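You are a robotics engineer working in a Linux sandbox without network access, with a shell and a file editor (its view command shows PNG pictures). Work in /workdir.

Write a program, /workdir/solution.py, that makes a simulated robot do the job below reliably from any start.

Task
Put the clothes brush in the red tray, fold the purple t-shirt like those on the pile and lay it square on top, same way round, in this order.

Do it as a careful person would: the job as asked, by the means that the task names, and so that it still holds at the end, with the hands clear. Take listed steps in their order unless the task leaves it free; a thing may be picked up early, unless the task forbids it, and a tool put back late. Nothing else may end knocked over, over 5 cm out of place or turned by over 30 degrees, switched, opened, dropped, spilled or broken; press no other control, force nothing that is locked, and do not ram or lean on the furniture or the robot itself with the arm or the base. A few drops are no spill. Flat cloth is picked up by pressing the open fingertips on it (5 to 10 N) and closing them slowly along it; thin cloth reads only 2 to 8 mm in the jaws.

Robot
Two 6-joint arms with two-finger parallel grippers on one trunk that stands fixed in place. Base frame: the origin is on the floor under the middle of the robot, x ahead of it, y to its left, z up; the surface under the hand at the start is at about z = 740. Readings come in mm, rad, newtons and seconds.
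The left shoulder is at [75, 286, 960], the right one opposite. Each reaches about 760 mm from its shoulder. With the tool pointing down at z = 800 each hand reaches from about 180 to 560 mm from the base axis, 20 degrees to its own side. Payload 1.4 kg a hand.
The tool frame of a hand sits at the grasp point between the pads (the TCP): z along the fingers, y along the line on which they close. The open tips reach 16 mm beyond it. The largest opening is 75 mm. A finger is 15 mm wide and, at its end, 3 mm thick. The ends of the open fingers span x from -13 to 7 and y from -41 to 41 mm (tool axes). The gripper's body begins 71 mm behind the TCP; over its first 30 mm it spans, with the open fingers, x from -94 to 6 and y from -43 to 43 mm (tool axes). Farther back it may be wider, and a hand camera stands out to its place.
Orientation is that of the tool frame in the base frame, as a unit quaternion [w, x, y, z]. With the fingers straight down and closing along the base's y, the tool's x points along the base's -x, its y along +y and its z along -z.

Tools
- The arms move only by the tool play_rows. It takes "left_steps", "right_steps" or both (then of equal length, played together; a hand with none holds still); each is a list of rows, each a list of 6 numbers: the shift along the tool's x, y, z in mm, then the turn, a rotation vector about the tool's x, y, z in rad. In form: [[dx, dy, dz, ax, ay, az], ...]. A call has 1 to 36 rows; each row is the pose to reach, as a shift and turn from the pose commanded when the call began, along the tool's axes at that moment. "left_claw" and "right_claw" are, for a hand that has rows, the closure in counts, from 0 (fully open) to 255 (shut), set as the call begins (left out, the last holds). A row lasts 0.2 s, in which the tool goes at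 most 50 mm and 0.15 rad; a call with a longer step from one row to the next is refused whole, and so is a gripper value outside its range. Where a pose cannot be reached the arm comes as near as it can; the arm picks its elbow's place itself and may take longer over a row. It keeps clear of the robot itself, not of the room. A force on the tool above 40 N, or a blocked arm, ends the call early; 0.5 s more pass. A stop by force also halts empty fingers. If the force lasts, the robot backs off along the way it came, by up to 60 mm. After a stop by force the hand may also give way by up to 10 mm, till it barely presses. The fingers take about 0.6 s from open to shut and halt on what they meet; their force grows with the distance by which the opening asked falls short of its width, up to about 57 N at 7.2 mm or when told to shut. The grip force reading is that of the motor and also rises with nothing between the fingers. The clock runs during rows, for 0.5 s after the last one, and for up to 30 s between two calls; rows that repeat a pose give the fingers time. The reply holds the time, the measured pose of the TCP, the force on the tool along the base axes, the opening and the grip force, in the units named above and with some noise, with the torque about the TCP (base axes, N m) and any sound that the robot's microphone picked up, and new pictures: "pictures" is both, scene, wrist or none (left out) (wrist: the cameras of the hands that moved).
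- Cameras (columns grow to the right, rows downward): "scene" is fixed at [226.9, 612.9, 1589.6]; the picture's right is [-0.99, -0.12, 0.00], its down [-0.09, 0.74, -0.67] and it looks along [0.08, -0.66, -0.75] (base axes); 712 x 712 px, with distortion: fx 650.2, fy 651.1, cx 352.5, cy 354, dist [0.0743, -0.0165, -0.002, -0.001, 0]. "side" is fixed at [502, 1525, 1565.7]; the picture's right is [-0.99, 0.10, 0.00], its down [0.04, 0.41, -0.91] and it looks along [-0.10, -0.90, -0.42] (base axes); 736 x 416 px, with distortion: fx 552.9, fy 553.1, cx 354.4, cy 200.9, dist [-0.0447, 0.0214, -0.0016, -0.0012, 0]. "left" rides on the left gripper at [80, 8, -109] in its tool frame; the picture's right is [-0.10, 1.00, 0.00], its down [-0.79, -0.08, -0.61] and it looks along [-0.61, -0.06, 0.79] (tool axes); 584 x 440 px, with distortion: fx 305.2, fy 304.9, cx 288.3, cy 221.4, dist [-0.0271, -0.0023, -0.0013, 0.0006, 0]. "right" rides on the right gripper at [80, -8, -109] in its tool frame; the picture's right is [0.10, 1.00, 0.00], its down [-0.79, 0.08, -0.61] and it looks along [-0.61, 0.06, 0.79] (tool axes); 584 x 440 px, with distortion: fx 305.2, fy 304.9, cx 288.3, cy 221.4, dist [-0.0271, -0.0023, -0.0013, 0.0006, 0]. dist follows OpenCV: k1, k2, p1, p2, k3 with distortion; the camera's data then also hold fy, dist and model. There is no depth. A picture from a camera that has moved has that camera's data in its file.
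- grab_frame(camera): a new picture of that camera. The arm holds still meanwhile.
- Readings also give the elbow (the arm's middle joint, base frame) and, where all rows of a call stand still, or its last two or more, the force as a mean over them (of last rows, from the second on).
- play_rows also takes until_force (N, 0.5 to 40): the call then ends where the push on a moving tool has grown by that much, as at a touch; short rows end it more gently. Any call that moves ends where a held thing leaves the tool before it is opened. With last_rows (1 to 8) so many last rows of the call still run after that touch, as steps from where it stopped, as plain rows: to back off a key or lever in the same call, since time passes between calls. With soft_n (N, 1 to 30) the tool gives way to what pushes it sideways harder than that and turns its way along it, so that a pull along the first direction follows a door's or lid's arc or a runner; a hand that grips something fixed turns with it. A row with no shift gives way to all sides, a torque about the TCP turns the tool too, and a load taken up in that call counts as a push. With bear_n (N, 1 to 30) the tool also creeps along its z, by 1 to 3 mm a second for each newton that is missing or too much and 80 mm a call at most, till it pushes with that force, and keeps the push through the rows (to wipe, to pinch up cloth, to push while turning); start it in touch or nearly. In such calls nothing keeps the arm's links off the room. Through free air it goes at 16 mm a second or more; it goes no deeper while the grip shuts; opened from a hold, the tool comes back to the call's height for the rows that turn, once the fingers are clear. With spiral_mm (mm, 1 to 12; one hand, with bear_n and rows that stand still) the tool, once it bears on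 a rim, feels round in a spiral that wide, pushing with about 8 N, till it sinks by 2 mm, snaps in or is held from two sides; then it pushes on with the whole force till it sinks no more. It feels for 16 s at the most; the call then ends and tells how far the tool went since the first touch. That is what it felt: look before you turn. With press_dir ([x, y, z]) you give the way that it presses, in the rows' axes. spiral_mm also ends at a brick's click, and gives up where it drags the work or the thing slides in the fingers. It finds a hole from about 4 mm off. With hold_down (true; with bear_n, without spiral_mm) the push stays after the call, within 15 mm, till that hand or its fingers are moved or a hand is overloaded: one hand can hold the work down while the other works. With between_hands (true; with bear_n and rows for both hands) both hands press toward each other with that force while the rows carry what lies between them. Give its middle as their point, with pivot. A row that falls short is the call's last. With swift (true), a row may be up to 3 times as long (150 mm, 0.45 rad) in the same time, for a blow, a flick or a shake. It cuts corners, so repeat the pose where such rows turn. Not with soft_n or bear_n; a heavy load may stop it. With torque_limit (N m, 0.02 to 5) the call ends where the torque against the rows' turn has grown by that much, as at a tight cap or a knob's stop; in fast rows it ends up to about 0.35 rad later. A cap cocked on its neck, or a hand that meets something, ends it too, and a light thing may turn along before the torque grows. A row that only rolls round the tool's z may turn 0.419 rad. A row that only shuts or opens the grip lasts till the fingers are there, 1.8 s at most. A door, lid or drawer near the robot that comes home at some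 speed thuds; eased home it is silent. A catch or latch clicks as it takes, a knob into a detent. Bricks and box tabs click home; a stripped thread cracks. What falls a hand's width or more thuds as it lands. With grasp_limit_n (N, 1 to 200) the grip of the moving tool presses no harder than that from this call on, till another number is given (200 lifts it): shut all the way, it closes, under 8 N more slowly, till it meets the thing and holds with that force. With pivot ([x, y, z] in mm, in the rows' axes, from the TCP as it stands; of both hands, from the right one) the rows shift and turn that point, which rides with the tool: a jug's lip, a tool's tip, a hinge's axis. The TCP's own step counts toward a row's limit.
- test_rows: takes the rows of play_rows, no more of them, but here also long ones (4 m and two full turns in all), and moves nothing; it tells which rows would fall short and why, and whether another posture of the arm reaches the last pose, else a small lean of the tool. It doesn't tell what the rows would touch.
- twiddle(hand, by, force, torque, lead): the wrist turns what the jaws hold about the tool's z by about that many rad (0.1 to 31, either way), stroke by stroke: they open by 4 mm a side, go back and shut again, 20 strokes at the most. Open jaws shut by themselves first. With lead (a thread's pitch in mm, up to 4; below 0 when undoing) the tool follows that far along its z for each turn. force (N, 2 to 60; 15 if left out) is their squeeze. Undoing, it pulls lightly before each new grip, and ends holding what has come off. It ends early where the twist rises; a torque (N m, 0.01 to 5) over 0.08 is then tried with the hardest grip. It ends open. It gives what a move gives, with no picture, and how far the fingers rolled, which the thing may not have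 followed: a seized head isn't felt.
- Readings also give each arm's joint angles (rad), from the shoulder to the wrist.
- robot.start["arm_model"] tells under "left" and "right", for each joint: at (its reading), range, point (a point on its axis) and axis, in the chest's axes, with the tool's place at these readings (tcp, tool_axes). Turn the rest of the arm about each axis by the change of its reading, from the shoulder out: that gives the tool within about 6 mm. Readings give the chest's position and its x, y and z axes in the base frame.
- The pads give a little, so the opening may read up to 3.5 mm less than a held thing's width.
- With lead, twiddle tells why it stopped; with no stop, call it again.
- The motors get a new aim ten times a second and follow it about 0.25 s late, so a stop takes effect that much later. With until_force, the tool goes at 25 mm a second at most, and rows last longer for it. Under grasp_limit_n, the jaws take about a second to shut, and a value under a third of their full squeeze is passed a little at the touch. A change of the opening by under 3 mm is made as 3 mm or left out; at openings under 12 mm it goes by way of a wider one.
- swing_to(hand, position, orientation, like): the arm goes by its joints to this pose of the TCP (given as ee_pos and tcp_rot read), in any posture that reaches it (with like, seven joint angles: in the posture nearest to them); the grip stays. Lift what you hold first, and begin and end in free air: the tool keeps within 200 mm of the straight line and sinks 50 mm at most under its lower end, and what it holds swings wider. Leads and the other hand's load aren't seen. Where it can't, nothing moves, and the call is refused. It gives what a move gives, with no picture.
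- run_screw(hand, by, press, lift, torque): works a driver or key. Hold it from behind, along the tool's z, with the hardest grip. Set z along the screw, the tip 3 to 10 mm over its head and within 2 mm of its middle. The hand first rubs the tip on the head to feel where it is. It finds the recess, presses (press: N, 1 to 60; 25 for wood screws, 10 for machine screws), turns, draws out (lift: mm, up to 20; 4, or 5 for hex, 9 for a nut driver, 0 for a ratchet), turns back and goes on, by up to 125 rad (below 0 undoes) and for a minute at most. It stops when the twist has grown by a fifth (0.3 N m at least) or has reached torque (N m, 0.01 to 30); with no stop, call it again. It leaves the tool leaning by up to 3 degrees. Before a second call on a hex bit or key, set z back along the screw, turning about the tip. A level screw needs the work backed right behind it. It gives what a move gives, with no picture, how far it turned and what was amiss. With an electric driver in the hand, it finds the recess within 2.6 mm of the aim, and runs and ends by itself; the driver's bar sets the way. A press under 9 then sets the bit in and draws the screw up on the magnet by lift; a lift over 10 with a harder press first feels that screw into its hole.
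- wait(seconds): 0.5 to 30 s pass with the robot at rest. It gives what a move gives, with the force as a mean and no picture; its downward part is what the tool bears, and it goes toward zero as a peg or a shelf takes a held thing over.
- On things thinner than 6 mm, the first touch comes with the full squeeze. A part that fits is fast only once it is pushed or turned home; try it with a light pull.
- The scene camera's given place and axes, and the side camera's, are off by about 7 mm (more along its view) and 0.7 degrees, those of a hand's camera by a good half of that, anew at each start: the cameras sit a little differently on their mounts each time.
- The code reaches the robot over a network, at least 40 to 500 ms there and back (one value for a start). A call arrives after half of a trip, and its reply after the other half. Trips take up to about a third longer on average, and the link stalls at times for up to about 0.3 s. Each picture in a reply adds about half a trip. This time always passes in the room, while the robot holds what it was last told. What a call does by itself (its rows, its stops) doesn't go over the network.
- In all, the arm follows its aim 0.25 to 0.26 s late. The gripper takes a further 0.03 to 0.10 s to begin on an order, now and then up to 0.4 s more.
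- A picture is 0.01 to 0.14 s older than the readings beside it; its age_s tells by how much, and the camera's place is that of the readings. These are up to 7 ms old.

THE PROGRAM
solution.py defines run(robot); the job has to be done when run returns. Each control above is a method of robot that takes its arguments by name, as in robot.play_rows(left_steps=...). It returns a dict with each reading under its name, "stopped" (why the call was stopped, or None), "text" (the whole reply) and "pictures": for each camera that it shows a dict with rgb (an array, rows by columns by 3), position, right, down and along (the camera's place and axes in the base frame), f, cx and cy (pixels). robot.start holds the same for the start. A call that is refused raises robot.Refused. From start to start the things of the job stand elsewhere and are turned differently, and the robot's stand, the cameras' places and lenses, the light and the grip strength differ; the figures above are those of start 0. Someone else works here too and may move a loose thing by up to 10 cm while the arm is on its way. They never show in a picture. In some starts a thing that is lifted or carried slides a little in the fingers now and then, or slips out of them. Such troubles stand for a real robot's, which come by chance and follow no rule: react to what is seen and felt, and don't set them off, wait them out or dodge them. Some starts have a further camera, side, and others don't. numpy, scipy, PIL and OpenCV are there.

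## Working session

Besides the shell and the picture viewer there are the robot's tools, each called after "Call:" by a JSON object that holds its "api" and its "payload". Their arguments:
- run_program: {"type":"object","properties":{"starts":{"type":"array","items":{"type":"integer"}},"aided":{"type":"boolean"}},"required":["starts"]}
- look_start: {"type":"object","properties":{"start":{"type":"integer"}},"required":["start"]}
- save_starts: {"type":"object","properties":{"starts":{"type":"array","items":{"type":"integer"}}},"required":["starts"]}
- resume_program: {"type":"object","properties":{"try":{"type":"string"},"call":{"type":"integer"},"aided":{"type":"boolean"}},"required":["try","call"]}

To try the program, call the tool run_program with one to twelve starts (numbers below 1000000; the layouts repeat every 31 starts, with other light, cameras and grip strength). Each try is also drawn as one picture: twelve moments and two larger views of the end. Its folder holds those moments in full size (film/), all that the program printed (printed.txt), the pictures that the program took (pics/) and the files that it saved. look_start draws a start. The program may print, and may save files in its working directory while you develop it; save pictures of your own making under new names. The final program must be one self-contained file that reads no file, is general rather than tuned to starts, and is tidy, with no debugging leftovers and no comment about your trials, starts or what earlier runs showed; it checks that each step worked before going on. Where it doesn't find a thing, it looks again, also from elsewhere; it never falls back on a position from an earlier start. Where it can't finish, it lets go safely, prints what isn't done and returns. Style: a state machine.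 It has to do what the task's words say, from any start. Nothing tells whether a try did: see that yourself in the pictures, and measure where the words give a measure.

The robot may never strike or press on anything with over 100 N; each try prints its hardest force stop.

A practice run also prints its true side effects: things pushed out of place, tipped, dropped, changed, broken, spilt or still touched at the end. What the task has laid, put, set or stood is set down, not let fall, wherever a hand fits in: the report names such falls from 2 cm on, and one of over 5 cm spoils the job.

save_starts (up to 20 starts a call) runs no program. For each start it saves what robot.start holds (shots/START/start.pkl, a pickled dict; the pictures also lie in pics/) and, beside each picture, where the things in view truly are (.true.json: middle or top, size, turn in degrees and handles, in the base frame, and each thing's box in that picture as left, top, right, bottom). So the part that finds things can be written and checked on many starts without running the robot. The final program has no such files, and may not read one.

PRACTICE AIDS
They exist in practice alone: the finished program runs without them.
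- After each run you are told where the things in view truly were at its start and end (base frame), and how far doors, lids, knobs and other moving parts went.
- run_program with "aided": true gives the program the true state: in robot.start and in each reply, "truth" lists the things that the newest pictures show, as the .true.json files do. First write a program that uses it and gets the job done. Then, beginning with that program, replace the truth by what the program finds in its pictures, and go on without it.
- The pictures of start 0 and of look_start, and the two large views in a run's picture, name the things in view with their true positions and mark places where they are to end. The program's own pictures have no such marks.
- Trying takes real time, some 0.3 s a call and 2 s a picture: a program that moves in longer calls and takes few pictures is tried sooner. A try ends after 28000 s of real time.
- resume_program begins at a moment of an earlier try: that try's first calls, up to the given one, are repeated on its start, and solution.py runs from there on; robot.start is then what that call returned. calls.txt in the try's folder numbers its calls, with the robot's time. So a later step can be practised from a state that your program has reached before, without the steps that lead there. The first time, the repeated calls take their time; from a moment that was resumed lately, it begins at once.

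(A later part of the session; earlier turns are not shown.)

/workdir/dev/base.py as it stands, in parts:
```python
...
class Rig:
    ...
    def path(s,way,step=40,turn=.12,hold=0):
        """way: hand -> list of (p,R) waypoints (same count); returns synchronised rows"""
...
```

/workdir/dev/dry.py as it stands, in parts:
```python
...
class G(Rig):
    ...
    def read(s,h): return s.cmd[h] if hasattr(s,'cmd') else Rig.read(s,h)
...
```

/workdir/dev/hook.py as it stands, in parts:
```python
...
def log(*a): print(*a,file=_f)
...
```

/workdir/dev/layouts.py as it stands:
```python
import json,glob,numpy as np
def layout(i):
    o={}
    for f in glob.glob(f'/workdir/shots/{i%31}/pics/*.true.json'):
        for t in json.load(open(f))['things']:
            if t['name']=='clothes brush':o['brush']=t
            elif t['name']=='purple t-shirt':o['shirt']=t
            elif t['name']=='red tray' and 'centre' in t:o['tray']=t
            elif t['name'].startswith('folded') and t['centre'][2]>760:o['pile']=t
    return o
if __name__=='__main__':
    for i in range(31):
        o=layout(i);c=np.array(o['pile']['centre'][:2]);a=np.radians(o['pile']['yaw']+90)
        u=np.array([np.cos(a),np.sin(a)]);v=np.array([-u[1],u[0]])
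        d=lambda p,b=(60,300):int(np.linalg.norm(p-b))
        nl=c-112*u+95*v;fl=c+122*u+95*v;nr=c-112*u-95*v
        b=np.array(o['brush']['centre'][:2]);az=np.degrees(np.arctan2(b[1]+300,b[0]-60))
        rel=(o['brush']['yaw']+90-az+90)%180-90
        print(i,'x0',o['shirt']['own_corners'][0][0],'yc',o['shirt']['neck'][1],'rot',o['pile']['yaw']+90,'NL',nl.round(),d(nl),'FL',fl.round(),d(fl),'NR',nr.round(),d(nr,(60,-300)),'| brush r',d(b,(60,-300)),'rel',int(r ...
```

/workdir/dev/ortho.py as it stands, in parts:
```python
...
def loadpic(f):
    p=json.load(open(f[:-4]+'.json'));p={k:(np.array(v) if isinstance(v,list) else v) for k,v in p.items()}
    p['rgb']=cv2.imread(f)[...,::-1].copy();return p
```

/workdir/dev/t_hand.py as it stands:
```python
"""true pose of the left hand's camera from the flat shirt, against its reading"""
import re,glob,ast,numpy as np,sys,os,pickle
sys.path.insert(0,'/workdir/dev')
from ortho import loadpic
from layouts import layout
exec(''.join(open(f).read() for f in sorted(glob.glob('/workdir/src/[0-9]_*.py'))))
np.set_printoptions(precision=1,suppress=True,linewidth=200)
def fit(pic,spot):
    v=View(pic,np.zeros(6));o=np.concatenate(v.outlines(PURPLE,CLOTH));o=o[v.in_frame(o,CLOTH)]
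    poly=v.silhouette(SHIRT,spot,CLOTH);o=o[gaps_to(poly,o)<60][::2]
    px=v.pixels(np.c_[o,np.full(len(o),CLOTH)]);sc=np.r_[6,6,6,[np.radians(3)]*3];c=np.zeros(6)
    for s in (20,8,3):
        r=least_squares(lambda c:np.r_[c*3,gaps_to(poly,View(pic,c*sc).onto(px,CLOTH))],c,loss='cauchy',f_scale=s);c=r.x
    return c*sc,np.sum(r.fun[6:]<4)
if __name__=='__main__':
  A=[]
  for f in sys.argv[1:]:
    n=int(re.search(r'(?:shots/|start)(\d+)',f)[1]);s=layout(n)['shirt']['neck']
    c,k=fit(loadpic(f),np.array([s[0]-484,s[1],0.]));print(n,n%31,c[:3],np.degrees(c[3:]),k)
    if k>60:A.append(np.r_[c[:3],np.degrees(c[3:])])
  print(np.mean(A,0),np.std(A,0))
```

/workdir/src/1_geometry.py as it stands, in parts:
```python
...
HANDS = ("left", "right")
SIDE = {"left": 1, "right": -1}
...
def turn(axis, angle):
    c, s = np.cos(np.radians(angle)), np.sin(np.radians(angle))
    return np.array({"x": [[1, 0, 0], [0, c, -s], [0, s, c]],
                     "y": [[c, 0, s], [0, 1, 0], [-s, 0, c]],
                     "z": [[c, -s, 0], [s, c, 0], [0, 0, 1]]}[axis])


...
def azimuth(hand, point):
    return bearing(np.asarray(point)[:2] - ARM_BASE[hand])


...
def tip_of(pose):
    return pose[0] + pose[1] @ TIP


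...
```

```bash
cd /workdir; cat > dev/t_probe.py <<'E'
import sys,pickle,glob;sys.argv=sys.argv[:1]
sys.path.insert(0,'/workdir/dev')
from t_hand import *
for d in sorted(glob.glob('/workdir/runs/024_start*')):
    n=int(d.split('start')[-1]);s=layout(n)['shirt']['neck'];spot=np.array([s[0]-484,s[1],0.])
    out,am,p0=pickle.load(open(d+'/probe.pkl','rb'));print(n)
    for o in out:
        try:c,k=fit(o['pic'],spot)
        except Exception as e: print('  fail',o['h'],o['k']);continue
        p,R=o['pose'];W=Rotation.from_rotvec(c[3:])
        tip=tip_of((p,R));eye=np.array(o['pic']['position'])
        dt=eye+c[:3]+W.apply(tip-eye)-tip
        print(' ',o['h'][0],o['k'],'rot base',np.degrees(c[3:]),'tool',np.degrees(R.T@c[3:]),'tip',dt,'n',k,'az %.0f'%azimuth(o['h'],p),'arm',np.degrees(turn('z',-azimuth(o['h'],p))@c[3:]))
E
python3 dev/t_probe.py
```

```text
3007
  l 0 rot base [-1.8 -0.1  0.2] tool [ 1.8 -0.1 -0.2] tip [-0.1 -2.2 -5.5] n 144 az -52 arm [-1.1 -1.4  0.2]
  l 1 rot base [-1.9  0.2 -0.1] tool [ 1.8 -0.7 -0. ] tip [ 0.6 -5.  -5.8] n 164 az -46 arm [-1.5 -1.3 -0.1]
  l 2 rot base [-1.4 -0.9  1.7] tool [ 1.7 -0.5 -1.5] tip [-16.5  -2.1  -2.4] n 140 az -51 arm [-0.1 -1.7  1.7]
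  l 3 rot base [-1.5  0.8  0.2] tool [1.2 1.3 0. ] tip [ 1.6  0.4 -5.5] n 164 az -67 arm [-1.4 -1.1  0.2]
  l 4 rot base [-2.5  0.6 -0. ] tool [ 0.6 -2.5  0. ] tip [ 0.6 -8.6 -6.2] n 119 az -32 arm [-2.4 -0.8 -0. ]
  l 5 rot base [-1.  -0.2 -0.5] tool [ 0.1 -1.   0.5] tip [  1.4 -16.2   3.3] n 107 az -35 arm [-0.7 -0.8 -0.5]
  l 6 rot base [ 3.4 -0.6 -1.9] tool [0.7 3.4 1.9] tip [-4.5  3.9 -8.8] n 8 az -35 arm [ 3.2  1.5 -1.9]
  l 7 rot base [-1.1 -0.1 -0.1] tool [ 0.9 -0.5 -0.5] tip [ 1.3 -8.7 -2.8] n 144 az -45 arm [-0.7 -0.8 -0.1]
  l 8 rot base [-1.7 -0.1  0.1] tool [ 1.7 -0.1 -0.1] tip [-0.6 -2.7 -5.3] n 145 az -51 arm [-1.  -1.4  0.1]
  r 0 rot base [ 0.8 -3.2  1.3] tool [-0.7 -3.2 -1.4] tip [-2.6  0.9 -0.1] n 134 az 48 arm [-1.9 -2.7  1.3]
  r 1 rot base [ 0.8 -2.8  0.8] tool [ 0.4 -2.9 -0.8] tip [1.1 3.2 0.9] n 151 az 39 arm [-1.1 -2.7  0.8]
  r 2 rot base [-0.2 -3.3  0.6] tool [-0.7 -3.2 -0.7] tip [-1.   3.2  0. ] n 124 az 47 arm [-2.5 -2.1  0.6]
  r 3 rot base [ 0.5 -2.9  0.9] tool [-1.1 -2.6 -1.1] tip [ 0.7  1.2 -2.5] n 165 az 62 arm [-2.3 -1.8  0.9]
  r 4 rot base [ 0.9 -2.   1.1] tool [ 1.9 -0.9 -1.3] tip [6.2 5.8 2.4] n 126 az 22 arm [ 0.1 -2.2  1.1]
  r 5 rot base [-0.2 -2.1  1.1] tool [ 1.6  0.2 -1.8] tip [ 7.1 11.3  3.5] n 115 az 26 arm [-1.2 -1.8  1.1]
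  r 6 rot base [-0.2 -1.7  2. ] tool [ 0.9  0.2 -2.4] tip [15.  13.1  4. ] n 72 az 26 arm [-1.  -1.4  2. ]
  r 7 rot base [-0.2 -3.2 -0.1] tool [ 1.1 -2.9 -0.7] tip [-1.8  6.4  6.5] n 119 az 35 arm [-2.  -2.5 -0.1]
  r 8 rot base [ 0.6 -3.3  1.1] tool [-0.6 -3.3 -1.1] tip [-1.2  0.6  0.1] n 139 az 48 arm [-2.  -2.7  1.1]
3008
  l 0 rot base [-0.1 -1.8  4.6] tool [ 0.1 -1.8 -4.6] tip [-3.9 -3.8  3.9] n 144 az -39 arm [ 1.  -1.5  4.6]
  l 1 rot base [-0.6 -1.5  4.4] tool [-0.5 -1.6 -4.4] tip [-6.7 -1.8  4.2] n 156 az -27 arm [ 0.2 -1.6  4.4]
  l 2 rot base [ 0.5 -1.6  4.8] tool [ 0.4 -1.7 -4.7] tip [-2.1 -5.3  4.1] n 143 az -40 arm [ 1.4 -0.9  4.8]
  l 3 rot base [ 0.3 -1.2  4.6] tool [ 0.8 -1.2 -4.5] tip [-1.4 -3.3  3.9] n 159 az -56 arm [ 1.1 -0.4  4.6]
  fail left 4
  l 5 rot base [1.  1.5 3.3] tool [-0.7  1.1 -3.6] tip [1.8 0.9 3.9] n 115 az -17 arm [0.6 1.7 3.3]
  l 6 rot base [1.3 1.4 2.5] tool [-0.3  1.3 -2.8] tip [ 6.1 -3.7  5.1] n 91 az -16 arm [0.9 1.7 2.5]
  l 7 rot base [-2.3 -1.1  4.7] tool [-1.2 -1.9 -4.8] tip [-9.9 -5.2  2.8] n 136 az -22 arm [-1.7 -1.9  4.7]
  l 8 rot base [-0.  -1.7  4.6] tool [ 0.  -1.8 -4.6] tip [-3.6 -4.1  4.1] n 139 az -39 arm [ 1.1 -1.4  4.6]
  r 0 rot base [-2.3  0.3  1.9] tool [ 2.3  0.3 -1.9] tip [ -4.9 -10.4  -3.5] n 129 az 54 arm [-1.2  2.1  1.9]
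  r 1 rot base [-2.1  0.9  2.8] tool [ 1.3  1.7 -2.9] tip [  3.5 -10.3  -5.3] n 170 az 49 arm [-0.7  2.2  2.8]
  r 2 rot base [-2.   0.9  2.9] tool [ 2.4  0.3 -2.8] tip [  3.8 -10.3  -4.2] n 150 az 54 arm [-0.4  2.1  2.9]
  r 3 rot base [-2.1  0.3  2.7] tool [ 2.5 -0.4 -2.3] tip [  6.9 -14.   -8.4] n 171 az 69 arm [-0.5  2.1  2.7]
  r 4 rot base [-1.8  0.3  3.1] tool [ 2.1  0.7 -2.9] tip [  5.4 -13.7  -7.2] n 114 az 63 arm [-0.6  1.8  3.1]
  r 5 rot base [-3.2  1.6  3.7] tool [-2.6  3.3 -3. ] tip [16.3  2.4 -5.2] n 118 az 42 arm [-1.2  3.3  3.7]
  r 6 rot base [-18.9   0.2  -4.2] tool [ 2.1 18.9  3.6] tip [  7.2 -35.9 -37.3] n 30 az 42 arm [-13.9  12.8  -4.2]
  r 7 rot base [-3.8  0.1  2.1] tool [ 1.8  1.2 -3.8] tip [ 11.4 -13.6  -9.3] n 107 az 54 arm [-2.2  3.1  2.1]
  r 8 rot base [-2.3  0.5  2.7] tool [ 2.3  0.4 -2.7] tip [  2.  -10.3  -4. ] n 131 az 56 arm [-0.9  2.2  2.7]
3009
  l 0 rot base [-0.   0.8  3.1] tool [ 0.   0.8 -3.1] tip [-4.1  0.5  0.4] n 138 az -52 arm [-0.6  0.5  3.1]
  l 1 rot base [-0.4  1.3  2.5] tool [ 0.7  1.  -2.6] tip [-3.9  0.  -0.2] n 166 az -45 arm [-1.2  0.6  2.5]
  l 2 rot base [-0.   0.7  3.2] tool [ 0.1  0.7 -3.2] tip [-6.5 -0.2  1.5] n 149 az -51 arm [-0.6  0.5  3.2]
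  l 3 rot base [0.5 1.3 2.8] tool [-0.4  1.1 -3. ] tip [ 0.9  4.3 -1.4] n 165 az -67 arm [-1.   1.   2.8]
  fail left 4
  l 5 rot base [0.3 2.6 1.3] tool [ 1.3  0.3 -2.6] tip [ 4.  -3.4  2. ] n 114 az -35 arm [-1.3  2.2  1.3]
  l 6 rot base [0. 0. 0.] tool [ 0.  0. -0.] tip [   0.   -25.8 -121.3] n 165 az -35 arm [0. 0. 0.]
  l 7 rot base [-0.7  1.2  2. ] tool [-0.3  0.9 -2.2] tip [-4.5 -0.1 -3.8] n 150 az -46 arm [-1.3  0.4  2. ]
  l 8 rot base [-0.1  0.7  2.8] tool [ 0.   0.7 -2.8] tip [-5.1  0.1  0.5] n 143 az -51 arm [-0.6  0.4  2.8]
  r 0 rot base [-1.  -0.7  1.1] tool [ 1.1 -0.7 -1.1] tip [-3.6 -4.5  1.2] n 149 az 48 arm [-1.2  0.3  1.1]
  r 1 rot base [-1.3 -0.5  0.8] tool [ 1.3  0.1 -0.9] tip [-3.2 -3.5  1.7] n 165 az 38 arm [-1.4  0.4  0.8]
  r 2 rot base [-1.7 -0.5  0.6] tool [ 1.5 -1.  -0.5] tip [-3.1 -0.2  1.9] n 137 az 48 arm [-1.5  0.9  0.6]
  r 3 rot base [-1.3 -0.5  1. ] tool [ 1.3 -0.8 -0.8] tip [-1.9 -2.7  0.6] n 170 az 63 arm [-1.   0.9  1. ]
  r 4 rot base [-0.3 -0.4  0.9] tool [ 0.3  0.3 -1. ] tip [ 5.3 -5.7  1.7] n 140 az 22 arm [-0.4 -0.2  0.9]
  r 5 rot base [-1.6 -0.3  0.9] tool [-0.1  1.6 -1. ] tip [8.5 1.1 0.3] n 122 az 27 arm [-1.6  0.5  0.9]
  r 6 rot base [-10.1 -17.9 -34.6] tool [28.7 10.4 26.2] tip [-150.4  147.5  -42.7] n 51 az 26 arm [-16.9 -11.6 -34.6]
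  r 7 rot base [-1.9 -0.8 -0.5] tool [ 2.  -0.1 -0.8] tip [-5.4 -0.6 -2. ] n 152 az 35 arm [-2.   0.4 -0.5]
  r 8 rot base [-1.  -0.7  0.9] tool [ 1.  -0.7 -0.9] tip [-2.6 -5.5  1.3] n 147 az 47 arm [-1.2  0.3  0.9]
3010
  l 0 rot base [-0.2  0.4  2.2] tool [ 0.2  0.4 -2.2] tip [-5.4 -0.   5.1] n 142 az -51 arm [-0.5  0.1  2.2]
  l 1 rot base [-0.6  0.8  1.8] tool [ 0.7  0.5 -1.9] tip [-5.   1.   4.5] n 163 az -46 arm [-1.   0.1  1.8]
  l 2 rot base [-0.2  0.6  2.3] tool [ 0.2  0.7 -2.3] tip [-5.2 -0.6  6. ] n 149 az -51 arm [-0.6  0.3  2.3]
  l 3 rot base [0.7 0.8 2.2] tool [-0.6  0.5 -2.3] tip [-0.2 -0.1  3.2] n 155 az -67 arm [-0.4  1.   2.2]
  fail left 4
  l 5 rot base [-0.1  1.6  1.2] tool [ 0.6 -0.1 -1.9] tip [ 4.7 -1.2  4.8] n 112 az -35 arm [-1.   1.2  1.2]
  l 6 rot base [-0.1  1.5  0.3] tool [ 1.  -0.1 -1.2] tip [ 8.8 -4.6  5.5] n 83 az -35 arm [-0.9  1.2  0.3]
  l 7 rot base [-0.6  0.7  1.8] tool [-0.4  0.4 -1.9] tip [-7.7 -0.5 -0.2] n 149 az -45 arm [-0.9  0.   1.8]
  l 8 rot base [-0.2  0.6  2. ] tool [ 0.2  0.6 -2. ] tip [-5.1  0.3  5.5] n 143 az -51 arm [-0.6  0.2  2. ]
  r 0 rot base [-1.1 -1.  -0.2] tool [ 1.1 -1.1  0.2] tip [ 1.9 -3.2  0.4] n 144 az 48 arm [-1.5  0.1 -0.2]
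  r 1 rot base [-1.3 -0.6 -0.2] tool [1.4 0.  0.1] tip [-0.4 -1.2  0.9] n 162 az 39 arm [-1.4  0.4 -0.2]
  r 2 rot base [-1.8 -1.  -0.5] tool [ 1.4 -1.4  0.6] tip [ 1.  -0.8  0.5] n 135 az 48 arm [-1.9  0.6 -0.5]
  r 3 rot base [-1.4 -1.  -0.2] tool [ 1.  -1.4  0.4] tip [ 3.1 -2.8 -0.9] n 168 az 62 arm [-1.6  0.8 -0.2]
  r 4 rot base [-0.9  0.2 -0.1] tool [-0.2  0.9  0.2] tip [ 3.5 -3.   1.2] n 145 az 22 arm [-0.7  0.5 -0.1]
  r 5 rot base [-2.   0.5 -0.1] tool [-0.5  2.   0.2] tip [4.6 3.5 0. ] n 122 az 26 arm [-1.6  1.4 -0.1]
  r 6 rot base [-18.4  -0.4  -1.1] tool [ 0.7 18.4  0.8] tip [  2.8 -35.4 -34.8] n 6 az 26 arm [-16.7   7.7  -1.1]
  r 7 rot base [-1.3 -0.6 -1.4] tool [ 2.  -0.2  0.3] tip [-2.4  1.5 -1.5] n 148 az 35 arm [-1.4  0.2 -1.4]
  r 8 rot base [-1.2 -1.  -0.2] tool [ 1.2 -1.   0.2] tip [ 1.7 -3.6  0.4] n 145 az 48 arm [-1.6  0.2 -0.2]
3011
  l 0 rot base [0.8 0.1 1.3] tool [-0.8  0.1 -1.3] tip [ 0.9  4.9 -2.6] n 140 az -51 arm [0.5 0.7 1.3]
  l 1 rot base [0.5 0.4 0.8] tool [-0.3  0.6 -0.8] tip [ 2.4  1.7 -3. ] n 165 az -46 arm [0.  0.7 0.8]
  l 2 rot base [1.  0.1 1.5] tool [-0.9 -0.2 -1.6] tip [-2.7  4.4 -1.5] n 153 az -51 arm [0.5 0.9 1.5]
  l 3 rot base [1.5 0.6 1. ] tool [-1.4  0.1 -1.3] tip [ 5.8  8.5 -5.5] n 166 az -67 arm [0.  1.6 1. ]
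  fail left 4
  l 5 rot base [0.6 1.3 0.8] tool [ 0.6  0.6 -1.4] tip [ 6.5 -9.1  0.9] n 117 az -35 arm [-0.2  1.4  0.8]
  l 6 rot base [  4.3 -16.   47. ] tool [-40.5   4.4 -28.6] tip [-153.  -219.9  -62.9] n 69 az -35 arm [ 12.7 -10.7  47. ]
  l 7 rot base [0.8 0.3 1.1] tool [-1.1  0.6 -0.6] tip [ 3.2  0.7 -3.7] n 146 az -45 arm [0.3 0.8 1.1]
  l 8 rot base [0.6 0.  1. ] tool [-0.6  0.  -1. ] tip [ 0.4  5.  -2.8] n 143 az -51 arm [0.4 0.5 1. ]
  r 0 rot base [ 0.7 -1.9 -1.2] tool [-0.7 -1.9  1.2] tip [-5.4  3.9  4.5] n 142 az 48 arm [-1.  -1.8 -1.2]
  r 1 rot base [ 0.6 -1.6 -1.2] tool [ 0.2 -1.7  1.2] tip [-7.9  3.9  4.9] n 156 az 39 arm [-0.5 -1.6 -1.2]
  r 2 rot base [-0.2 -2.  -1.6] tool [-0.5 -2.   1.6] tip [-3.3  7.8  5.1] n 136 az 47 arm [-1.6 -1.2 -1.6]
  r 3 rot base [ 0.1 -1.7 -1.5] tool [-0.8 -1.6  1.4] tip [-2.9  4.9  3.9] n 161 az 62 arm [-1.4 -0.9 -1.5]
  r 4 rot base [ 0.7 -0.3 -1.1] tool [ 0.4 -0.7  1.1] tip [ 2.4 -3.5  5.9] n 135 az 22 arm [ 0.5 -0.6 -1.1]
  r 5 rot base [-0.3 -0.3 -0.9] tool [0.6 0.3 0.8] tip [1.7 0.5 5. ] n 119 az 26 arm [-0.4 -0.1 -0.9]
  r 6 rot base [-0.6 -0.2 -0.3] tool [0.3 0.6 0.2] tip [6.5 3.6 6.2] n 79 az 26 arm [-0.6  0.1 -0.3]
  r 7 rot base [ 0.7 -1.7 -1.8] tool [ 1.  -1.9  1.5] tip [-12.3   6.8   3.5] n 133 az 35 arm [-0.4 -1.8 -1.8]
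  r 8 rot base [ 0.6 -2.  -1.4] tool [-0.5 -2.   1.4] tip [-4.7  3.7  4.5] n 143 az 48 arm [-1.1 -1.8 -1.4]
```

```bash
cd /workdir; cat dev/sides.py; python3 dev/sides.py 022 | head -70; cat dev/score.py
```

```text
import re,glob,sys,numpy as np
for d in sorted(glob.glob(f'/workdir/runs/{sys.argv[1]}_start*')):
    L=open(d+'/log.txt').read()
    for k,P in enumerate(L.split('STATE fold_side')[1:]):
        P=P.split('STATE')[0];out=[]
        calls=re.split(r'\n\[\d+\] ',P)[1:]
        g=[i for i,c in enumerate(calls) if c.startswith('grip<pinch')]
        def rd(c):return {m[1]:(np.array(m[2].split(),float),np.array(m[3].split(),float),np.array(m[4].split(','),float),float(m[5])) for m in re.finditer(r'(left|right) tip \[(.*?)\] off \[(.*?)\].*F \[(.*?)\] w ([\d.]+)',c)}
        A=rd(calls[g[0]]);U=rd(calls[g[-1]+1]);E=rd(calls[g[-1]+2])
        print(d[-4:],k,'n%d'%len(g),' | '.join('%s at %4d %4d %3d F%4.1f w%3.1f top w%3.1f off%3d%4d%4d end %4d %4d %3d off%3d%3d'%(h[0],*A[h][0],A[h][2][2],A[h][3],U[h][3],*U[h][1],*E[h][0],*E[h][1][:2]) for h in A))
2027 0 n1 l at  628   46 746 F 2.9 w2.5 top w2.4 off -2   1 -10 end  627  125 748 off  0 -7 | r at  209   33 748 F10.1 w3.6 top w3.4 off  1  -2  -5 end  213  121 753 off  2  0
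2027 1 n1 r at  619  -82 744 F 4.1 w2.5 top w2.5 off -5   0  -7 end  617  -81 748 off  0  7 | l at  209  -46 737 F 4.6 w2.5 top w2.5 off  2   0  -4 end  210  -78 748 off  2  0
2028 0 n1 l at  605   61 745 F 3.1 w3.4 top w3.4 off -3   1 -10 end  603  125 750 off  0 -7 | r at  209   50 744 F 8.1 w3.4 top w3.4 off  1   0  -5 end  209  123 751 off  1  1
2028 1 n1 r at  604  -69 747 F 3.5 w3.0 top w3.0 off -6   0 -13 end  604  -84 753 off  0  9 | l at  209  -65 748 F 8.8 w3.0 top w2.7 off  1   0  -3 end  212  -83 752 off  4  0
2029 0 n1 r at  624  -29 745 F 3.1 w2.9 top w2.9 off -4  -1 -14 end  621  -84 750 off -1  8 | l at  209  -29 752 F12.2 w3.2 top w3.1 off  0   1  -4 end  209  -79 755 off  1  2
2029 1 n1 l at  620  104 754 F 6.8 w2.4 top w2.4 off -5   1 -10 end  624  111 761 off  6-12 | r at  209   88 752 F 9.4 w3.2 top w3.2 off  3   0  -1 end  214  115 755 off  6  3
2030 0 n1 r at  625  -32 754 F 3.7 w2.4 top w2.4 off -4  -1 -15 end  624  -80 758 off  3 12 | l at  207  -23 746 F 9.5 w3.4 top w3.1 off  3   1  -2 end  210  -81 751 off  2  0
2030 1 n1 l at  631  109 747 F 2.7 w3.7 top w3.4 off -6   0  -9 end  627  118 753 off  1-10 | r at  213   98 747 F 5.8 w3.1 top w3.1 off  2   0  -3 end  212  118 752 off  2  0
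2031 0 n1 l at  621   96 752 F 6.1 w2.9 top w2.7 off -8   1 -13 end  623  121 758 off  3-11 | r at  209   95 746 F 7.1 w3.4 top w3.4 off  3   0  -4 end  213  122 750 off  5  0
2031 1 n1 r at  626  -61 744 F 2.0 w2.6 top w2.4 off -6   0 -15 end  626  -76 749 off  0  6 | l at  209  -46 752 F11.2 w3.2 top w3.2 off  1   1  -4 end  211  -70 755 off  1  2
2032 0 n1 l at  628  108 742 F 3.0 w3.2 top w3.2 off -4   0 -12 end  627  126 747 off  0 -6 | r at  214  108 747 F 6.5 w1.8 top w1.8 off  3  -1  -6 end  214  123 750 off  2  1
2032 1 n1 r at  641  -73 755 F 5.6 w3.0 top w3.0 off -3  -1  -9 end  642  -83 760 off  5 14 | l at  221  -68 750 F10.5 w2.8 top w2.5 off  4   1  -3 end  225  -85 754 off  4  0
2033 0 n1 l at  629  100 744 F 3.0 w3.1 top w2.7 off  0   4  -8 end  627  126 750 off  0 -6 | r at  211   90 747 F 8.3 w3.4 top w3.4 off  1   2  -3 end  213  123 754 off  2  1
2033 1 n1 r at  623  -70 743 F 3.2 w2.7 top w2.7 off -2   1  -5 end  622  -77 749 off -1  6 | l at  210  -44 741 F 7.7 w3.4 top w3.4 off  3   0  -5 end  212  -73 748 off  3  0
2034 0 n7 r at  627  -29 741 F 0.3 w2.9 top w2.9 off -2  -4 -10 end  627  -87 748 off  0  5 | l at  209  -23 745 F 9.8 w0.0 top w3.2 off  0  -1   6 end  211  -85 756 off  0 -3
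2034 1 n1 l at  622  111 739 F 2.2 w3.2 top w3.2 off -4   3 -11 end  619  131 743 off -4 -5 | r at  208  106 746 F 6.5 w3.2 top w3.2 off  1   0  -5 end  210  125 749 off  2  0
2035 0 n1 r at  629  -34 750 F 3.0 w2.7 top w2.7 off -3  -1 -14 end  628  -82 753 off  2 10 | l at  208  -22 740 F 7.7 w3.1 top w3.1 off  3   1  -5 end  210  -81 747 off  1  0
2035 1 n1 l at  621  109 745 F 3.5 w3.1 top w3.1 off -6   1  -8 end  624  124 753 off  4 -8 | r at  207  114 745 F 5.3 w2.7 top w2.7 off  3   0  -5 end  211  123 750 off  3  2
2036 0 n1 l at  627  106 740 F 2.5 w3.2 top w3.2 off -6   0 -14 end  625  128 746 off -2 -4 | r at  211   97 749 F 8.9 w3.4 top w3.4 off  1   1  -5 end  214  122 752 off  2  0
2036 1 n4 r at  632  -68 745 F 3.7 w2.7 top w2.7 off -3  -2 -16 end  630  -83 749 off  1  6 | l at  213  -56 746 F 9.7 w0.0 top w2.1 off  0   0  -2 end  216  -77 749 off  3  0
2037 0 n1 r at  625  -20 745 F 2.0 w2.8 top w2.8 off -2  -2 -10 end  625  -84 751 off  1  8 | l at  208   -8 745 F 9.9 w3.1 top w3.1 off  1   1  -4 end  210  -81 751 off  1  0
2037 1 n1 l at  625  108 747 F 2.9 w3.4 top w3.4 off -4   2 -15 end  626  114 752 off  2 -8 | r at  207   84 744 F 8.2 w3.7 top w3.7 off  2  -2  -6 end  212  113 750 off  4  0
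2038 0 n1 l at  628  106 746 F 3.2 w3.3 top w3.3 off -3   0 -13 end  626  124 751 off  1 -8 | r at  209  104 744 F 5.3 w3.3 top w3.3 off  3  -1  -5 end  209  121 749 off  0  0
2038 1 n1 r at  631  -62 752 F 4.6 w3.0 top w3.0 off -3   0 -12 end  630  -75 756 off  2 13 | l at  210  -64 746 F 8.9 w3.3 top w3.3 off  2   0  -3 end  212  -78 750 off  1  0
"""score.py run [starts]: the last true state in the top slab's frame"""
import sys,re,glob,ast,os,numpy as np
sys.path.insert(0,'/workdir/dev')
from layouts import layout
def loc(s,p):
    a=np.radians(s[2]);R=np.array([[np.cos(a),-np.sin(a)],[np.sin(a),np.cos(a)]]);p=np.array(p,float);return np.c_[(p[:,:2]-s[:2])@R,p[:,2]]
def f(p):return '%4d,%4d,%2d'%(p[0],p[1],p[2]-781)
ds=[f'/workdir/runs/{sys.argv[1]}_start{s}' for s in sys.argv[2:]] or sorted(glob.glob(f'/workdir/runs/{sys.argv[1]}_start*'),key=lambda d:int(d.split('start')[1]))
print('start   NL           NR           FL           FR          | hemL         hemR        | neck        top | pile off, bottom off | variant')
for d in ds:
    n=int(d.split('start')[1]);L=open(d+'/log.txt').read()
    sh=re.findall(r'truth shirt (\{.*\})',L);sl=re.findall(r'truth folded purple t-shirt (\[.*\]) ([-\d.]+) (\d+)',L)
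    S=ast.literal_eval(sh[-1]);slabs=[(ast.literal_eval(a),float(b)) for a,b,c in sl]
    top=([s for s in slabs if s[0][2]>760] or slabs)[-1];bots=[s for s in slabs if s[0][2]<=760] or [top];bot=bots[-1]
    t0=([s for s in slabs if s[0][2]>760] or slabs)[0];b0=bots[0]
    s=np.array([*top[0][:2],top[1]]);C=loc(s,S['corners']);O=loc(s,S['own_corners']);N=loc(s,[S['neck']])[0]
    pick=lambda a,b:C[np.argmax(a*C[:,0]+b*C[:,1])]
    v=re.search(r'variant (\{.*?\})',L)
    print('%5d'%n,*[f(pick(*k)) for k in((-1,1),(-1,-1),(1,1),(1,-1))],'|',f(O[0]),f(O[1]),'|',f(N),'%2d'%(S['top_z']-781),'| %2d %2d° %2d'%(np.hypot(*(np.array(top[0])-t0[0])[:2]),top[1]-t0[1],np.hypot(*(np.array(bot[0])-b0[0])[:2])),'|',(v[1] if v else '').replace("'",'').replace(' ',''),'TROUBLES %d'%L.count('TROUBLE') if 'TROUBLE' in L else '')
```

```bash
cd /workdir; for s in 2027 2029 2032 2034 2036 2037; do echo == $s; grep -A3 -E "grip<pinch<fold_side|move<pinch<fold_side" runs/022_start$s/log.txt | grep -v "^--" | grep -E "^\[|tip" | cut -c1-190 | grep -v -A2 "travel" | head -24; done 2>&1 | head -120
```

```text
== 2027
[36] move<pinch<fold_side<g rows=4 t=105.2 real=20 stop=None
    left tip [629.6  46.  747.7] off [11.4 -6.2 19.8] lag [0. 0. 0.] rot [-1.2 -2.6 -0. ] F [5.1, -2.1, 4.0] w 45.8 0.1
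    right tip [211.7  34.4 749. ] off [ 1.4  6.  23.3] lag [0. 0. 0.] rot [ 1.1  0.8 -0.5] F [2.2, -1.3, 10.5] w 45.8 0.3
[37] grip<pinch<fold_side<g rows=1 t=107.8 real=57 stop=None
    left tip [628.7  46.5 746.5] off [10.4 -5.7 18.6] lag [0. 0. 0.] rot [-1.3 -2.4  0. ] F [3.4, -3.1, 2.9] w 2.5 53.0
    right tip [209.8  33.6 748.6] off [-0.5  5.2 23. ] lag [0. 0. 0.] rot [ 1.8  1.7 -0.6] F [1.3, -2.0, 10.1] w 3.6 38.7
[38] move<fold_side<g<<module> rows=10 t=110.7 real=84 stop=None
[44] move<pinch<fold_side<g rows=4 t=130.5 real=11 stop=None
    right tip [619.5 -82.5 745.1] off [10.6  5.6 17.8] lag [0. 0. 0.] rot [ 1.1 -2.2 -0. ] F [3.8, 1.9, 3.4] w 46.4 0.1
    left tip [207.5 -42.1 738. ] off [ 0.3 -7.3 12.4] lag [0. 0. 0.] rot [-1.4  0.2 -0. ] F [1.0, 0.1, 6.0] w 45.8 0.0
[45] grip<pinch<fold_side<g rows=1 t=133.0 real=44 stop=None
    right tip [619.3 -82.  744.8] off [10.5  6.  17.5] lag [0. 0. 0.] rot [ 1.4 -2.3  0.2] F [-2.9, -2.2, 4.1] w 2.5 53.2
    left tip [209.2 -46.2 737.8] off [  2.  -11.4  12.1] lag [0. 0. 0.] rot [-2.5  0.2  0.1] F [-0.1, -0.3, 4.6] w 2.5 49.3
[46] move<fold_side<g<<module> rows=11 t=136.3 real=54 stop=None
== 2029
[35] move<pinch<fold_side<g rows=4 t=84.2 real=16 stop=None
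    right tip [625.5 -30.9 746.2] off [11.6  6.2 18.3] lag [0. 0. 0.] rot [ 1.4 -2.8  0.2] F [6.5, 3.6, -0.2] w 45.8 0.1
    left tip [210.4 -25.5 751.7] off [ 3.3 -7.5 26. ] lag [0. 0. 0.] rot [-2.   0.8  0.3] F [2.2, 2.9, 13.7] w 45.4 0.1
[36] grip<pinch<fold_side<g rows=1 t=87.3 real=63 stop=None
    right tip [624.7 -29.8 745.6] off [10.8  7.2 17.7] lag [0. 0. 0.] rot [ 1.5 -2.7  0.2] F [0.6, 0.8, 3.1] w 2.9 36.9
    left tip [209.6 -29.2 752.2] off [  2.6 -11.2  26.5] lag [0. 0. 0.] rot [-2.8  1.4  0.5] F [1.7, 1.0, 12.2] w 3.2 39.0
[37] move<fold_side<g<<module> rows=10 t=89.9 real=78 stop=None
[43] move<pinch<fold_side<g rows=4 t=106.4 real=19 stop=None
    left tip [621.3 107.7 757.2] off [11.7 -4.3 30.1] lag [0. 0. 0.] rot [-1.1 -2.7 -0. ] F [4.9, -1.3, 6.5] w 46.3 0.1
    right tip [209.5  86.8 754. ] off [ 2.1  6.8 28.3] lag [0. 0. 0.] rot [ 1.1  0.9 -0.4] F [1.6, -0.6, 11.0] w 45.6 0.1
[44] grip<pinch<fold_side<g rows=1 t=109.2 real=38 stop=None
    left tip [620.6 104.9 754.9] off [11.  -7.  27.8] lag [0. 0. 0.] rot [-1.5 -2.6 -0.1] F [-2.6, -0.3, 6.8] w 2.4 36.2
    right tip [209.2  88.9 752.7] off [ 1.8  9.  27. ] lag [0. 0. 0.] rot [ 2.4  1.2 -0.4] F [0.1, -3.1, 9.4] w 3.2 36.2
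[45] move<fold_side<g<<module> rows=11 t=111.9 real=44 stop=None
== 2032
[35] move<pinch<fold_side<g rows=4 t=87.1 real=16 stop=None
    left tip [629.3 110.  743.4] off [10.3 -3.3 16.1] lag [0. 0. 0.] rot [-0.8 -2.3 -0. ] F [4.6, -2.1, 2.9] w 45.5 0.0
    right tip [213.3 103.5 748. ] off [ 2.2  8.2 22.3] lag [0. 0. 0.] rot [ 2.   1.2 -0.4] F [3.3, 1.9, 8.4] w 45.3 0.1
[36] grip<pinch<fold_side<g rows=1 t=89.7 real=61 stop=None
    left tip [628.8 108.5 742.3] off [ 9.8 -4.8 15. ] lag [0. 0. 0.] rot [-1.1 -2.3 -0.2] F [-2.1, 0.3, 3.0] w 3.2 34.9
    right tip [214.7 108.5 747.1] off [ 3.6 13.3 21.4] lag [0. 0. 0.] rot [ 3.2  0.6 -0.4] F [2.3, 1.5, 6.5] w 1.8 34.1
[37] move<fold_side<g<<module> rows=10 t=92.3 real=57 stop=None
[43] move<pinch<fold_side<g rows=4 t=109.2 real=30 stop=None
    right tip [638.8 -76.7 752. ] off [11.1  4.  24.3] lag [0. 0. 0.] rot [ 1.2 -2.   0.1] F [6.5, 3.0, 5.8] w 45.3 0.1
    left tip [221.6 -66.  751.3] off [ 1.7 -5.6 25.6] lag [0. 0. 0.] rot [-1.1  1.1  0.6] F [0.5, 0.7, 10.8] w 46.2 0.5
[44] grip<pinch<fold_side<g rows=1 t=112.0 real=50 stop=None
    right tip [641.7 -73.8 755.2] off [13.9  6.9 27.5] lag [0. 0. 0.] rot [ 1.6 -3.1  0.2] F [1.8, 0.7, 5.6] w 3.0 35.2
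    left tip [221.6 -68.9 750.9] off [ 1.7 -8.5 25.2] lag [0. 0. 0.] rot [-2.6  1.3  0.7] F [0.7, 2.3, 10.5] w 2.8 35.6
[45] move<fold_side<g<<module> rows=11 t=114.8 real=56 stop=None
== 2034
[35] move<pinch<fold_side<g rows=4 t=98.9 real=20 stop=None
    right tip [627.7 -30.3 741.4] off [ 9.3  6.  13.3] lag [0. 0. 0.] rot [ 1.1 -2.   0.5] F [-1.5, -0.5, 2.1] w 46.1 0.0
    left tip [212.1 -24.8 746.9] off [ 1.7 -5.9 21.2] lag [0. 0. 0.] rot [-1.1  0.7  0.6] F [1.1, 0.3, 11.0] w 45.7 0.0
[36] grip<pinch<fold_side<g rows=1 t=101.9 real=70 stop=None
    right tip [627.2 -29.6 741.9] off [ 8.8  6.7 13.7] lag [0. 0. 0.] rot [ 1.4 -2.1  0. ] F [4.0, 2.8, 0.3] w 2.9 37.3
    left tip [209.7 -23.2 745. ] off [-0.6 -4.3 19.3] lag [0. 0. 0.] rot [-1.6  1.6  0.5] F [0.5, 4.1, 9.8] w 0.0 26.6
[37] grip<pinch<fold_side<g rows=1 t=103.1 real=23 stop=None
    left tip [212.7 -31.  745.6] off [  2.3 -12.   19.9] lag [0. 0. 0.] rot [-3.2  1.5  0.6] F [0.6, 0.4, 8.3] w 19.8 0.1
[38] move<pinch<fold_side<g rows=4 t=104.7 real=37 stop=None
    left tip [207.5 -23.6 763.4] off [-3.8  1.2 -2.3] lag [0. 0. 0.] rot [-0.   1.   0.1] F [0.2, -0.7, -1.2] w 20.2 0.1
[39] grip<pinch<fold_side<g rows=1 t=106.0 real=20 stop=None
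    left tip [208.5 -24.  763.4] off [-2.8  0.8 -2.3] lag [0. 0. 0.] rot [-0.1  0.7  0.1] F [1.3, -0.2, -0.7] w 46.1 0.1
[40] move<pinch<fold_side<g rows=5 t=107.9 real=31 stop=None
    left tip [211.1 -27.5 746.7] off [  1.2 -10.9  28. ] lag [0. 0. 0.] rot [-2.2  1.3  1.1] F [1.2, 1.7, 12.0] w 46.1 0.2
[41] grip<pinch<fold_side<g rows=1 t=113.8 real=83 stop=None
    left tip [208.5 -24.7 744.8] off [-1.4 -8.1 26.1] lag [0. 0. 0.] rot [-2.   2.   0.6] F [0.4, 3.8, 11.4] w 0.0 8.3
[42] grip<pinch<fold_side<g rows=1 t=115.1 real=18 stop=None
    left tip [211.3 -33.3 745.5] off [  1.3 -16.6  26.8] lag [0. 0. 0.] rot [-3.9  1.5  0.7] F [0.7, 1.7, 10.3] w 20.2 0.1
[43] move<pinch<fold_side<g rows=5 t=116.9 real=26 stop=None
    left tip [209.8 -25.6 766.9] off [-1.5 -0.8  1.2] lag [0. 0. 0.] rot [-0.1  0.7  0.1] F [2.7, -1.2, -2.2] w 20.2 0.0
[44] grip<pinch<fold_side<g rows=1 t=118.1 real=16 stop=None
    left tip [209.7 -25.1 767.3] off [-1.6 -0.3  1.6] lag [0. 0. 0.] rot [0.  0.8 0.2] F [-0.5, -0.2, -0.7] w 46.1 0.1
[45] move<pinch<fold_side<g rows=5 t=119.9 real=28 stop=None
    left tip [211.5 -26.5 747.1] off [  2.  -12.1  35.4] lag [0. 0. 0.] rot [-2.1  1.6  1.1] F [2.3, -0.3, 12.8] w 46.1 0.1
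== 2036
[35] move<pinch<fold_side<g rows=4 t=96.4 real=22 stop=None
    left tip [628.6 108.  741.3] off [ 9.2 -2.  14. ] lag [0. 0. 0.] rot [-0.6 -1.9  0. ] F [6.0, -2.1, 2.6] w 45.8 0.1
    right tip [212.9  97.6 748.9] off [ 1.4  6.4 23.2] lag [0. 0. 0.] rot [ 1.3  0.9 -0.4] F [2.2, -0.1, 11.0] w 45.6 0.1
[36] grip<pinch<fold_side<g rows=1 t=99.1 real=65 stop=None
    left tip [627.9 106.5 740.6] off [ 8.4 -3.5 13.3] lag [0. 0. 0.] rot [-1.1 -2.  -0.3] F [-0.2, 0.1, 2.5] w 3.2 33.6
    right tip [211.8  97.4 749. ] off [ 0.3  6.3 23.3] lag [0. 0. 0.] rot [ 2.   1.6 -0.4] F [-0.1, -1.8, 8.9] w 3.4 33.9
[37] move<fold_side<g<<module> rows=10 t=101.9 real=69 stop=None
[43] move<pinch<fold_side<g rows=4 t=120.3 real=13 stop=None
    right tip [632.  -68.8 745.8] off [11.8  3.9 18.1] lag [0. 0. 0.] rot [ 1.1 -2.6  0.2] F [4.1, 0.4, 3.1] w 45.5 0.0
    left tip [217.2 -58.8 747.3] off [ 4.9 -6.5 21.6] lag [0. 0. 0.] rot [-1.4  0.8  0.9] F [4.2, 0.1, 12.1] w 46.1 0.2
[44] grip<pinch<fold_side<g rows=1 t=126.1 real=90 stop=None
    right tip [632.2 -68.  745. ] off [12.   4.7 17.3] lag [0. 0. 0.] rot [ 1.4 -2.6  0.4] F [0.5, 0.1, 3.7] w 2.7 33.0
    left tip [213.6 -56.5 746. ] off [ 1.4 -4.2 20.3] lag [0. 0. 0.] rot [-1.8  1.4  0.6] F [2.0, 1.4, 9.7] w 0.0 14.6
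[45] grip<pinch<fold_side<g rows=1 t=127.3 real=20 stop=None
    left tip [216.3 -64.2 746.7] off [  4.  -11.9  21. ] lag [0. 0. 0.] rot [-2.9  0.4  0.6] F [0.6, 0.7, 8.2] w 20.0 0.0
[46] move<pinch<fold_side<g rows=4 t=128.9 real=27 stop=None
    left tip [210.8 -56.9 762.7] off [-2.3  1.3 -3. ] lag [0. 0. 0.] rot [-0.2  0.7  0.2] F [-0.7, 0.5, -1.2] w 20.0 0.0
[47] grip<pinch<fold_side<g rows=1 t=130.1 real=17 stop=None
    left tip [210.9 -56.7 762.9] off [-2.2  1.5 -2.8] lag [0. 0. 0.] rot [-0.2  0.7  0.2] F [0.6, 0.6, -1.1] w 46.0 0.1
[48] move<pinch<fold_side<g rows=5 t=131.9 real=27 stop=None
    left tip [212.9 -60.6 747.6] off [  1.  -10.7  28.9] lag [0. 0. 0.] rot [-2.   1.5  1.1] F [3.5, -0.2, 13.3] w 46.0 0.0
[49] grip<pinch<fold_side<g rows=1 t=134.8 real=50 stop=None
    left tip [210.3 -57.5 745.8] off [-1.6 -7.6 27.1] lag [0. 0. 0.] rot [-2.1  1.9  0.7] F [0.7, 1.4, 10.1] w 2.1 33.3
[50] move<fold_side<g<<module> rows=11 t=137.8 real=54 stop=None
== 2037
[47] move<pinch<fold_side<g rows=4 t=118.1 real=18 stop=None
    right tip [626.8 -22.2 745.7] off [11.2  4.8 17.6] lag [0. 0. 0.] rot [ 1.4 -2.2  0. ] F [-1.5, 0.3, 4.0] w 45.6 0.1
    left tip [209.9  -8.  745.5] off [ 2.3 -6.7 19.8] lag [0. 0. 0.] rot [-1.5  0.5  0.6] F [-0.1, 2.2, 11.0] w 45.9 0.1
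[48] grip<pinch<fold_side<g rows=1 t=120.3 real=52 stop=None
    right tip [625.6 -20.7 745.5] off [10.   6.3 17.4] lag [0. 0. 0.] rot [ 1.6 -2.1  0.2] F [-1.9, -1.1, 2.0] w 2.8 51.0
    left tip [208.   -8.5 745.5] off [ 0.4 -7.2 19.8] lag [0. 0. 0.] rot [-1.9  1.4  0.6] F [1.7, 1.2, 9.9] w 3.1 51.2
[49] move<fold_side<g<<module> rows=10 t=122.8 real=77 stop=None
[55] move<pinch<fold_side<g rows=4 t=139.8 real=13 stop=None
    left tip [626.5 111.2 747.9] off [11.6 -3.2 20.6] lag [0. 0. 0.] rot [-0.9 -2.5 -0. ] F [5.1, -1.8, 3.2] w 45.6 0.0
    right tip [209.   84.3 745.2] off [ 1.3  6.6 19.5] lag [0. 0. 0.] rot [ 1.2  0.9 -0.3] F [2.8, 1.0, 8.9] w 45.6 0.5
[56] grip<pinch<fold_side<g rows=1 t=141.8 real=37 stop=None
    left tip [625.6 108.4 747.5] off [10.7 -6.  20.2] lag [0. 0. 0.] rot [-1.3 -2.4 -0.2] F [-5.7, 2.0, 2.9] w 3.4 51.1
    right tip [207.6  84.  744.8] off [-0.1  6.3 19.1] lag [0. 0. 0.] rot [ 1.8  1.1 -0.3] F [0.7, -2.0, 8.2] w 3.7 50.9
[57] move<fold_side<g<<module> rows=10 t=144.3 real=45 stop=None
```

```bash
cd /workdir; ls runs/022_start2032/pics | head -80 | tr '\n' ' '; cat > /tmp/t1.py <<'E'
import sys;A=sys.argv[1:];sys.argv=sys.argv[:1]
sys.path.insert(0,'/workdir/dev')
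from t_hand import *
for d in sorted(glob.glob('/workdir/runs/022_start*')):
    n=int(d.split('start')[-1]);s=layout(n)['shirt']['neck'];spot=np.array([s[0]-484,s[1],0.])
    L=open(d+'/log.txt').read();res={}
    for h in HANDS:
        best=None
        for f in sorted(glob.glob(d+f'/pics/*_{h}.png'))[:3]:
            pic=loadpic(f)
            try:c,k=fit(pic,spot)
            except Exception: continue
            if k>70 and (best is None or k>best[1]):best=(c,k,azimuth(h,np.array(pic['position'])+60*np.array(pic['along'])),f[-14:])
        res[h]=best
    for k,P in enumerate(L.split('STATE fold_side')[1:]):
        calls=re.split(r'\n\[\d+\] ',P.split('STATE')[0])[1:]
        g=[i for i,c in enumerate(calls) if c.startswith('grip<pinch')][0]
        rd=lambda c:[(m[1],np.array(m[2].split(),float),np.array(m[3].split(),float),np.array(m[4].split(),float),float(m[5])) for m in re.finditer(r'(left|right) tip \[(.*?)\] off \[(.*?)\].*rot \[(.*?)\] F .* w ([\d.]+)',c)]
        a,b=rd(calls[g-1])[1],rd(calls[g])[1];h=a[0];r=res[h]
        if r is None: print(n,h,'?','dy %.1f w %.1f'%(SIDE[h]*(b[1]-a[1])[1],b[4]));continue
        w=turn('z',azimuth(h,a[1])-r[2])@np.degrees(r[0][3:]);ax=turn('z',SIDE[h]*17)[:,0]
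        print(n,h,'err roll(inner low +) %5.1f'%(-SIDE[h]*w@ax),'read %5.1f'%(-SIDE[h]*a[3]@ax),'sum %5.1f'%(-SIDE[h]*(w+a[3])@ax),'dy(inward+) %5.1f w %.1f'%(SIDE[h]*(b[1]-a[1])[1],b[4]),r[1],r[3])
E
python3 /tmp/t1.py
```

```text
000_left.json 000_left.png 000_right.json 000_right.png 000_scene.json 000_scene.png 000_side.json 000_side.png 002_scene.json 002_scene.png 006_scene.json 006_scene.png 011_scene.json 011_scene.png 016_scene.json 016_scene.png 021_scene.json 021_scene.png 025_scene.json 025_scene.png 027_scene.json 027_scene.png 028_right.json 028_right.png 039_scene.json 039_scene.png 042_scene.json 042_scene.png 043_left.json 043_left.png 050_scene.json 050_scene.png 056_scene.json 056_scene.png 057_scene.json 057_scene.png 059_scene.json 059_scene.png 069_scene.json 069_scene.png 071_scene.json 071_scene.png 081_scene.json 081_scene.png 083_scene.json 083_scene.png 090_scene.json 090_scene.png 092_scene.json 092_scene.png 096_scene.json 096_scene.png 099_scene.json 099_scene.png 102_scene.json 102_scene.png 109_right.json 109_right.png 110_side.json 110_side.png 112_scene.json 112_scene.png 114_scene.json 114_scene.png 121_scene.json 121_scene.png 2027 right err roll(inner low +)   0.5 read   0.8 sum   1.3 dy(inward+)   0.8 w 3.6 130 /000_right.png
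2027 left err roll(inner low +)  -1.0 read   1.3 sum   0.3 dy(inward+)  -4.1 w 2.5 119 s/000_left.png
2028 right ? dy -2.1 w 3.4
2028 left err roll(inner low +)   0.3 read   1.0 sum   1.3 dy(inward+)  -0.1 w 3.0 121 s/000_left.png
2029 left err roll(inner low +)  -3.1 read   1.7 sum  -1.4 dy(inward+)  -3.7 w 3.2 152 s/000_left.png
2029 right ? dy -2.1 w 3.2
2030 left err roll(inner low +)   1.0 read   1.1 sum   2.1 dy(inward+)   1.0 w 3.4 147 s/000_left.png
2030 right ? dy -4.6 w 3.1
2031 right err roll(inner low +)   0.8 read   1.5 sum   2.3 dy(inward+)  -0.7 w 3.4 72 /000_right.png
2031 left err roll(inner low +)  -2.2 read   1.3 sum  -1.0 dy(inward+)  -2.7 w 3.2 141 s/000_left.png
2032 right ? dy -5.0 w 1.8
2032 left err roll(inner low +)   2.0 read   0.7 sum   2.8 dy(inward+)  -2.9 w 2.8 132 s/000_left.png
2033 right ? dy 1.1 w 3.4
2033 left err roll(inner low +)  -0.1 read   1.4 sum   1.2 dy(inward+)  -0.1 w 3.4 187 s/000_left.png
2034 left err roll(inner low +)   3.8 read   0.8 sum   4.6 dy(inward+)   1.6 w 0.0 124 s/000_left.png
2034 right ? dy 0.7 w 3.2
2035 left err roll(inner low +)   0.2 read   0.9 sum   1.1 dy(inward+)   0.0 w 3.1 186 s/000_left.png
2035 right err roll(inner low +)  -2.6 read   1.1 sum  -1.5 dy(inward+)  -4.8 w 2.7 74 /000_right.png
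2036 right err roll(inner low +)   1.7 read   1.0 sum   2.6 dy(inward+)   0.2 w 3.4 74 /000_right.png
2036 left err roll(inner low +)   2.5 read   1.1 sum   3.6 dy(inward+)   2.3 w 0.0 114 s/000_left.png
2037 left err roll(inner low +)  -0.2 read   1.3 sum   1.1 dy(inward+)  -0.5 w 3.1 160 s/000_left.png
2037 right ? dy 0.3 w 3.7
2038 right err roll(inner low +)  -2.4 read   1.5 sum  -0.9 dy(inward+)  -5.4 w 3.3 76 /000_right.png
2038 left err roll(inner low +)   2.0 read   1.1 sum   3.1 dy(inward+)  -1.7 w 3.3 95 s/000_left.png
```

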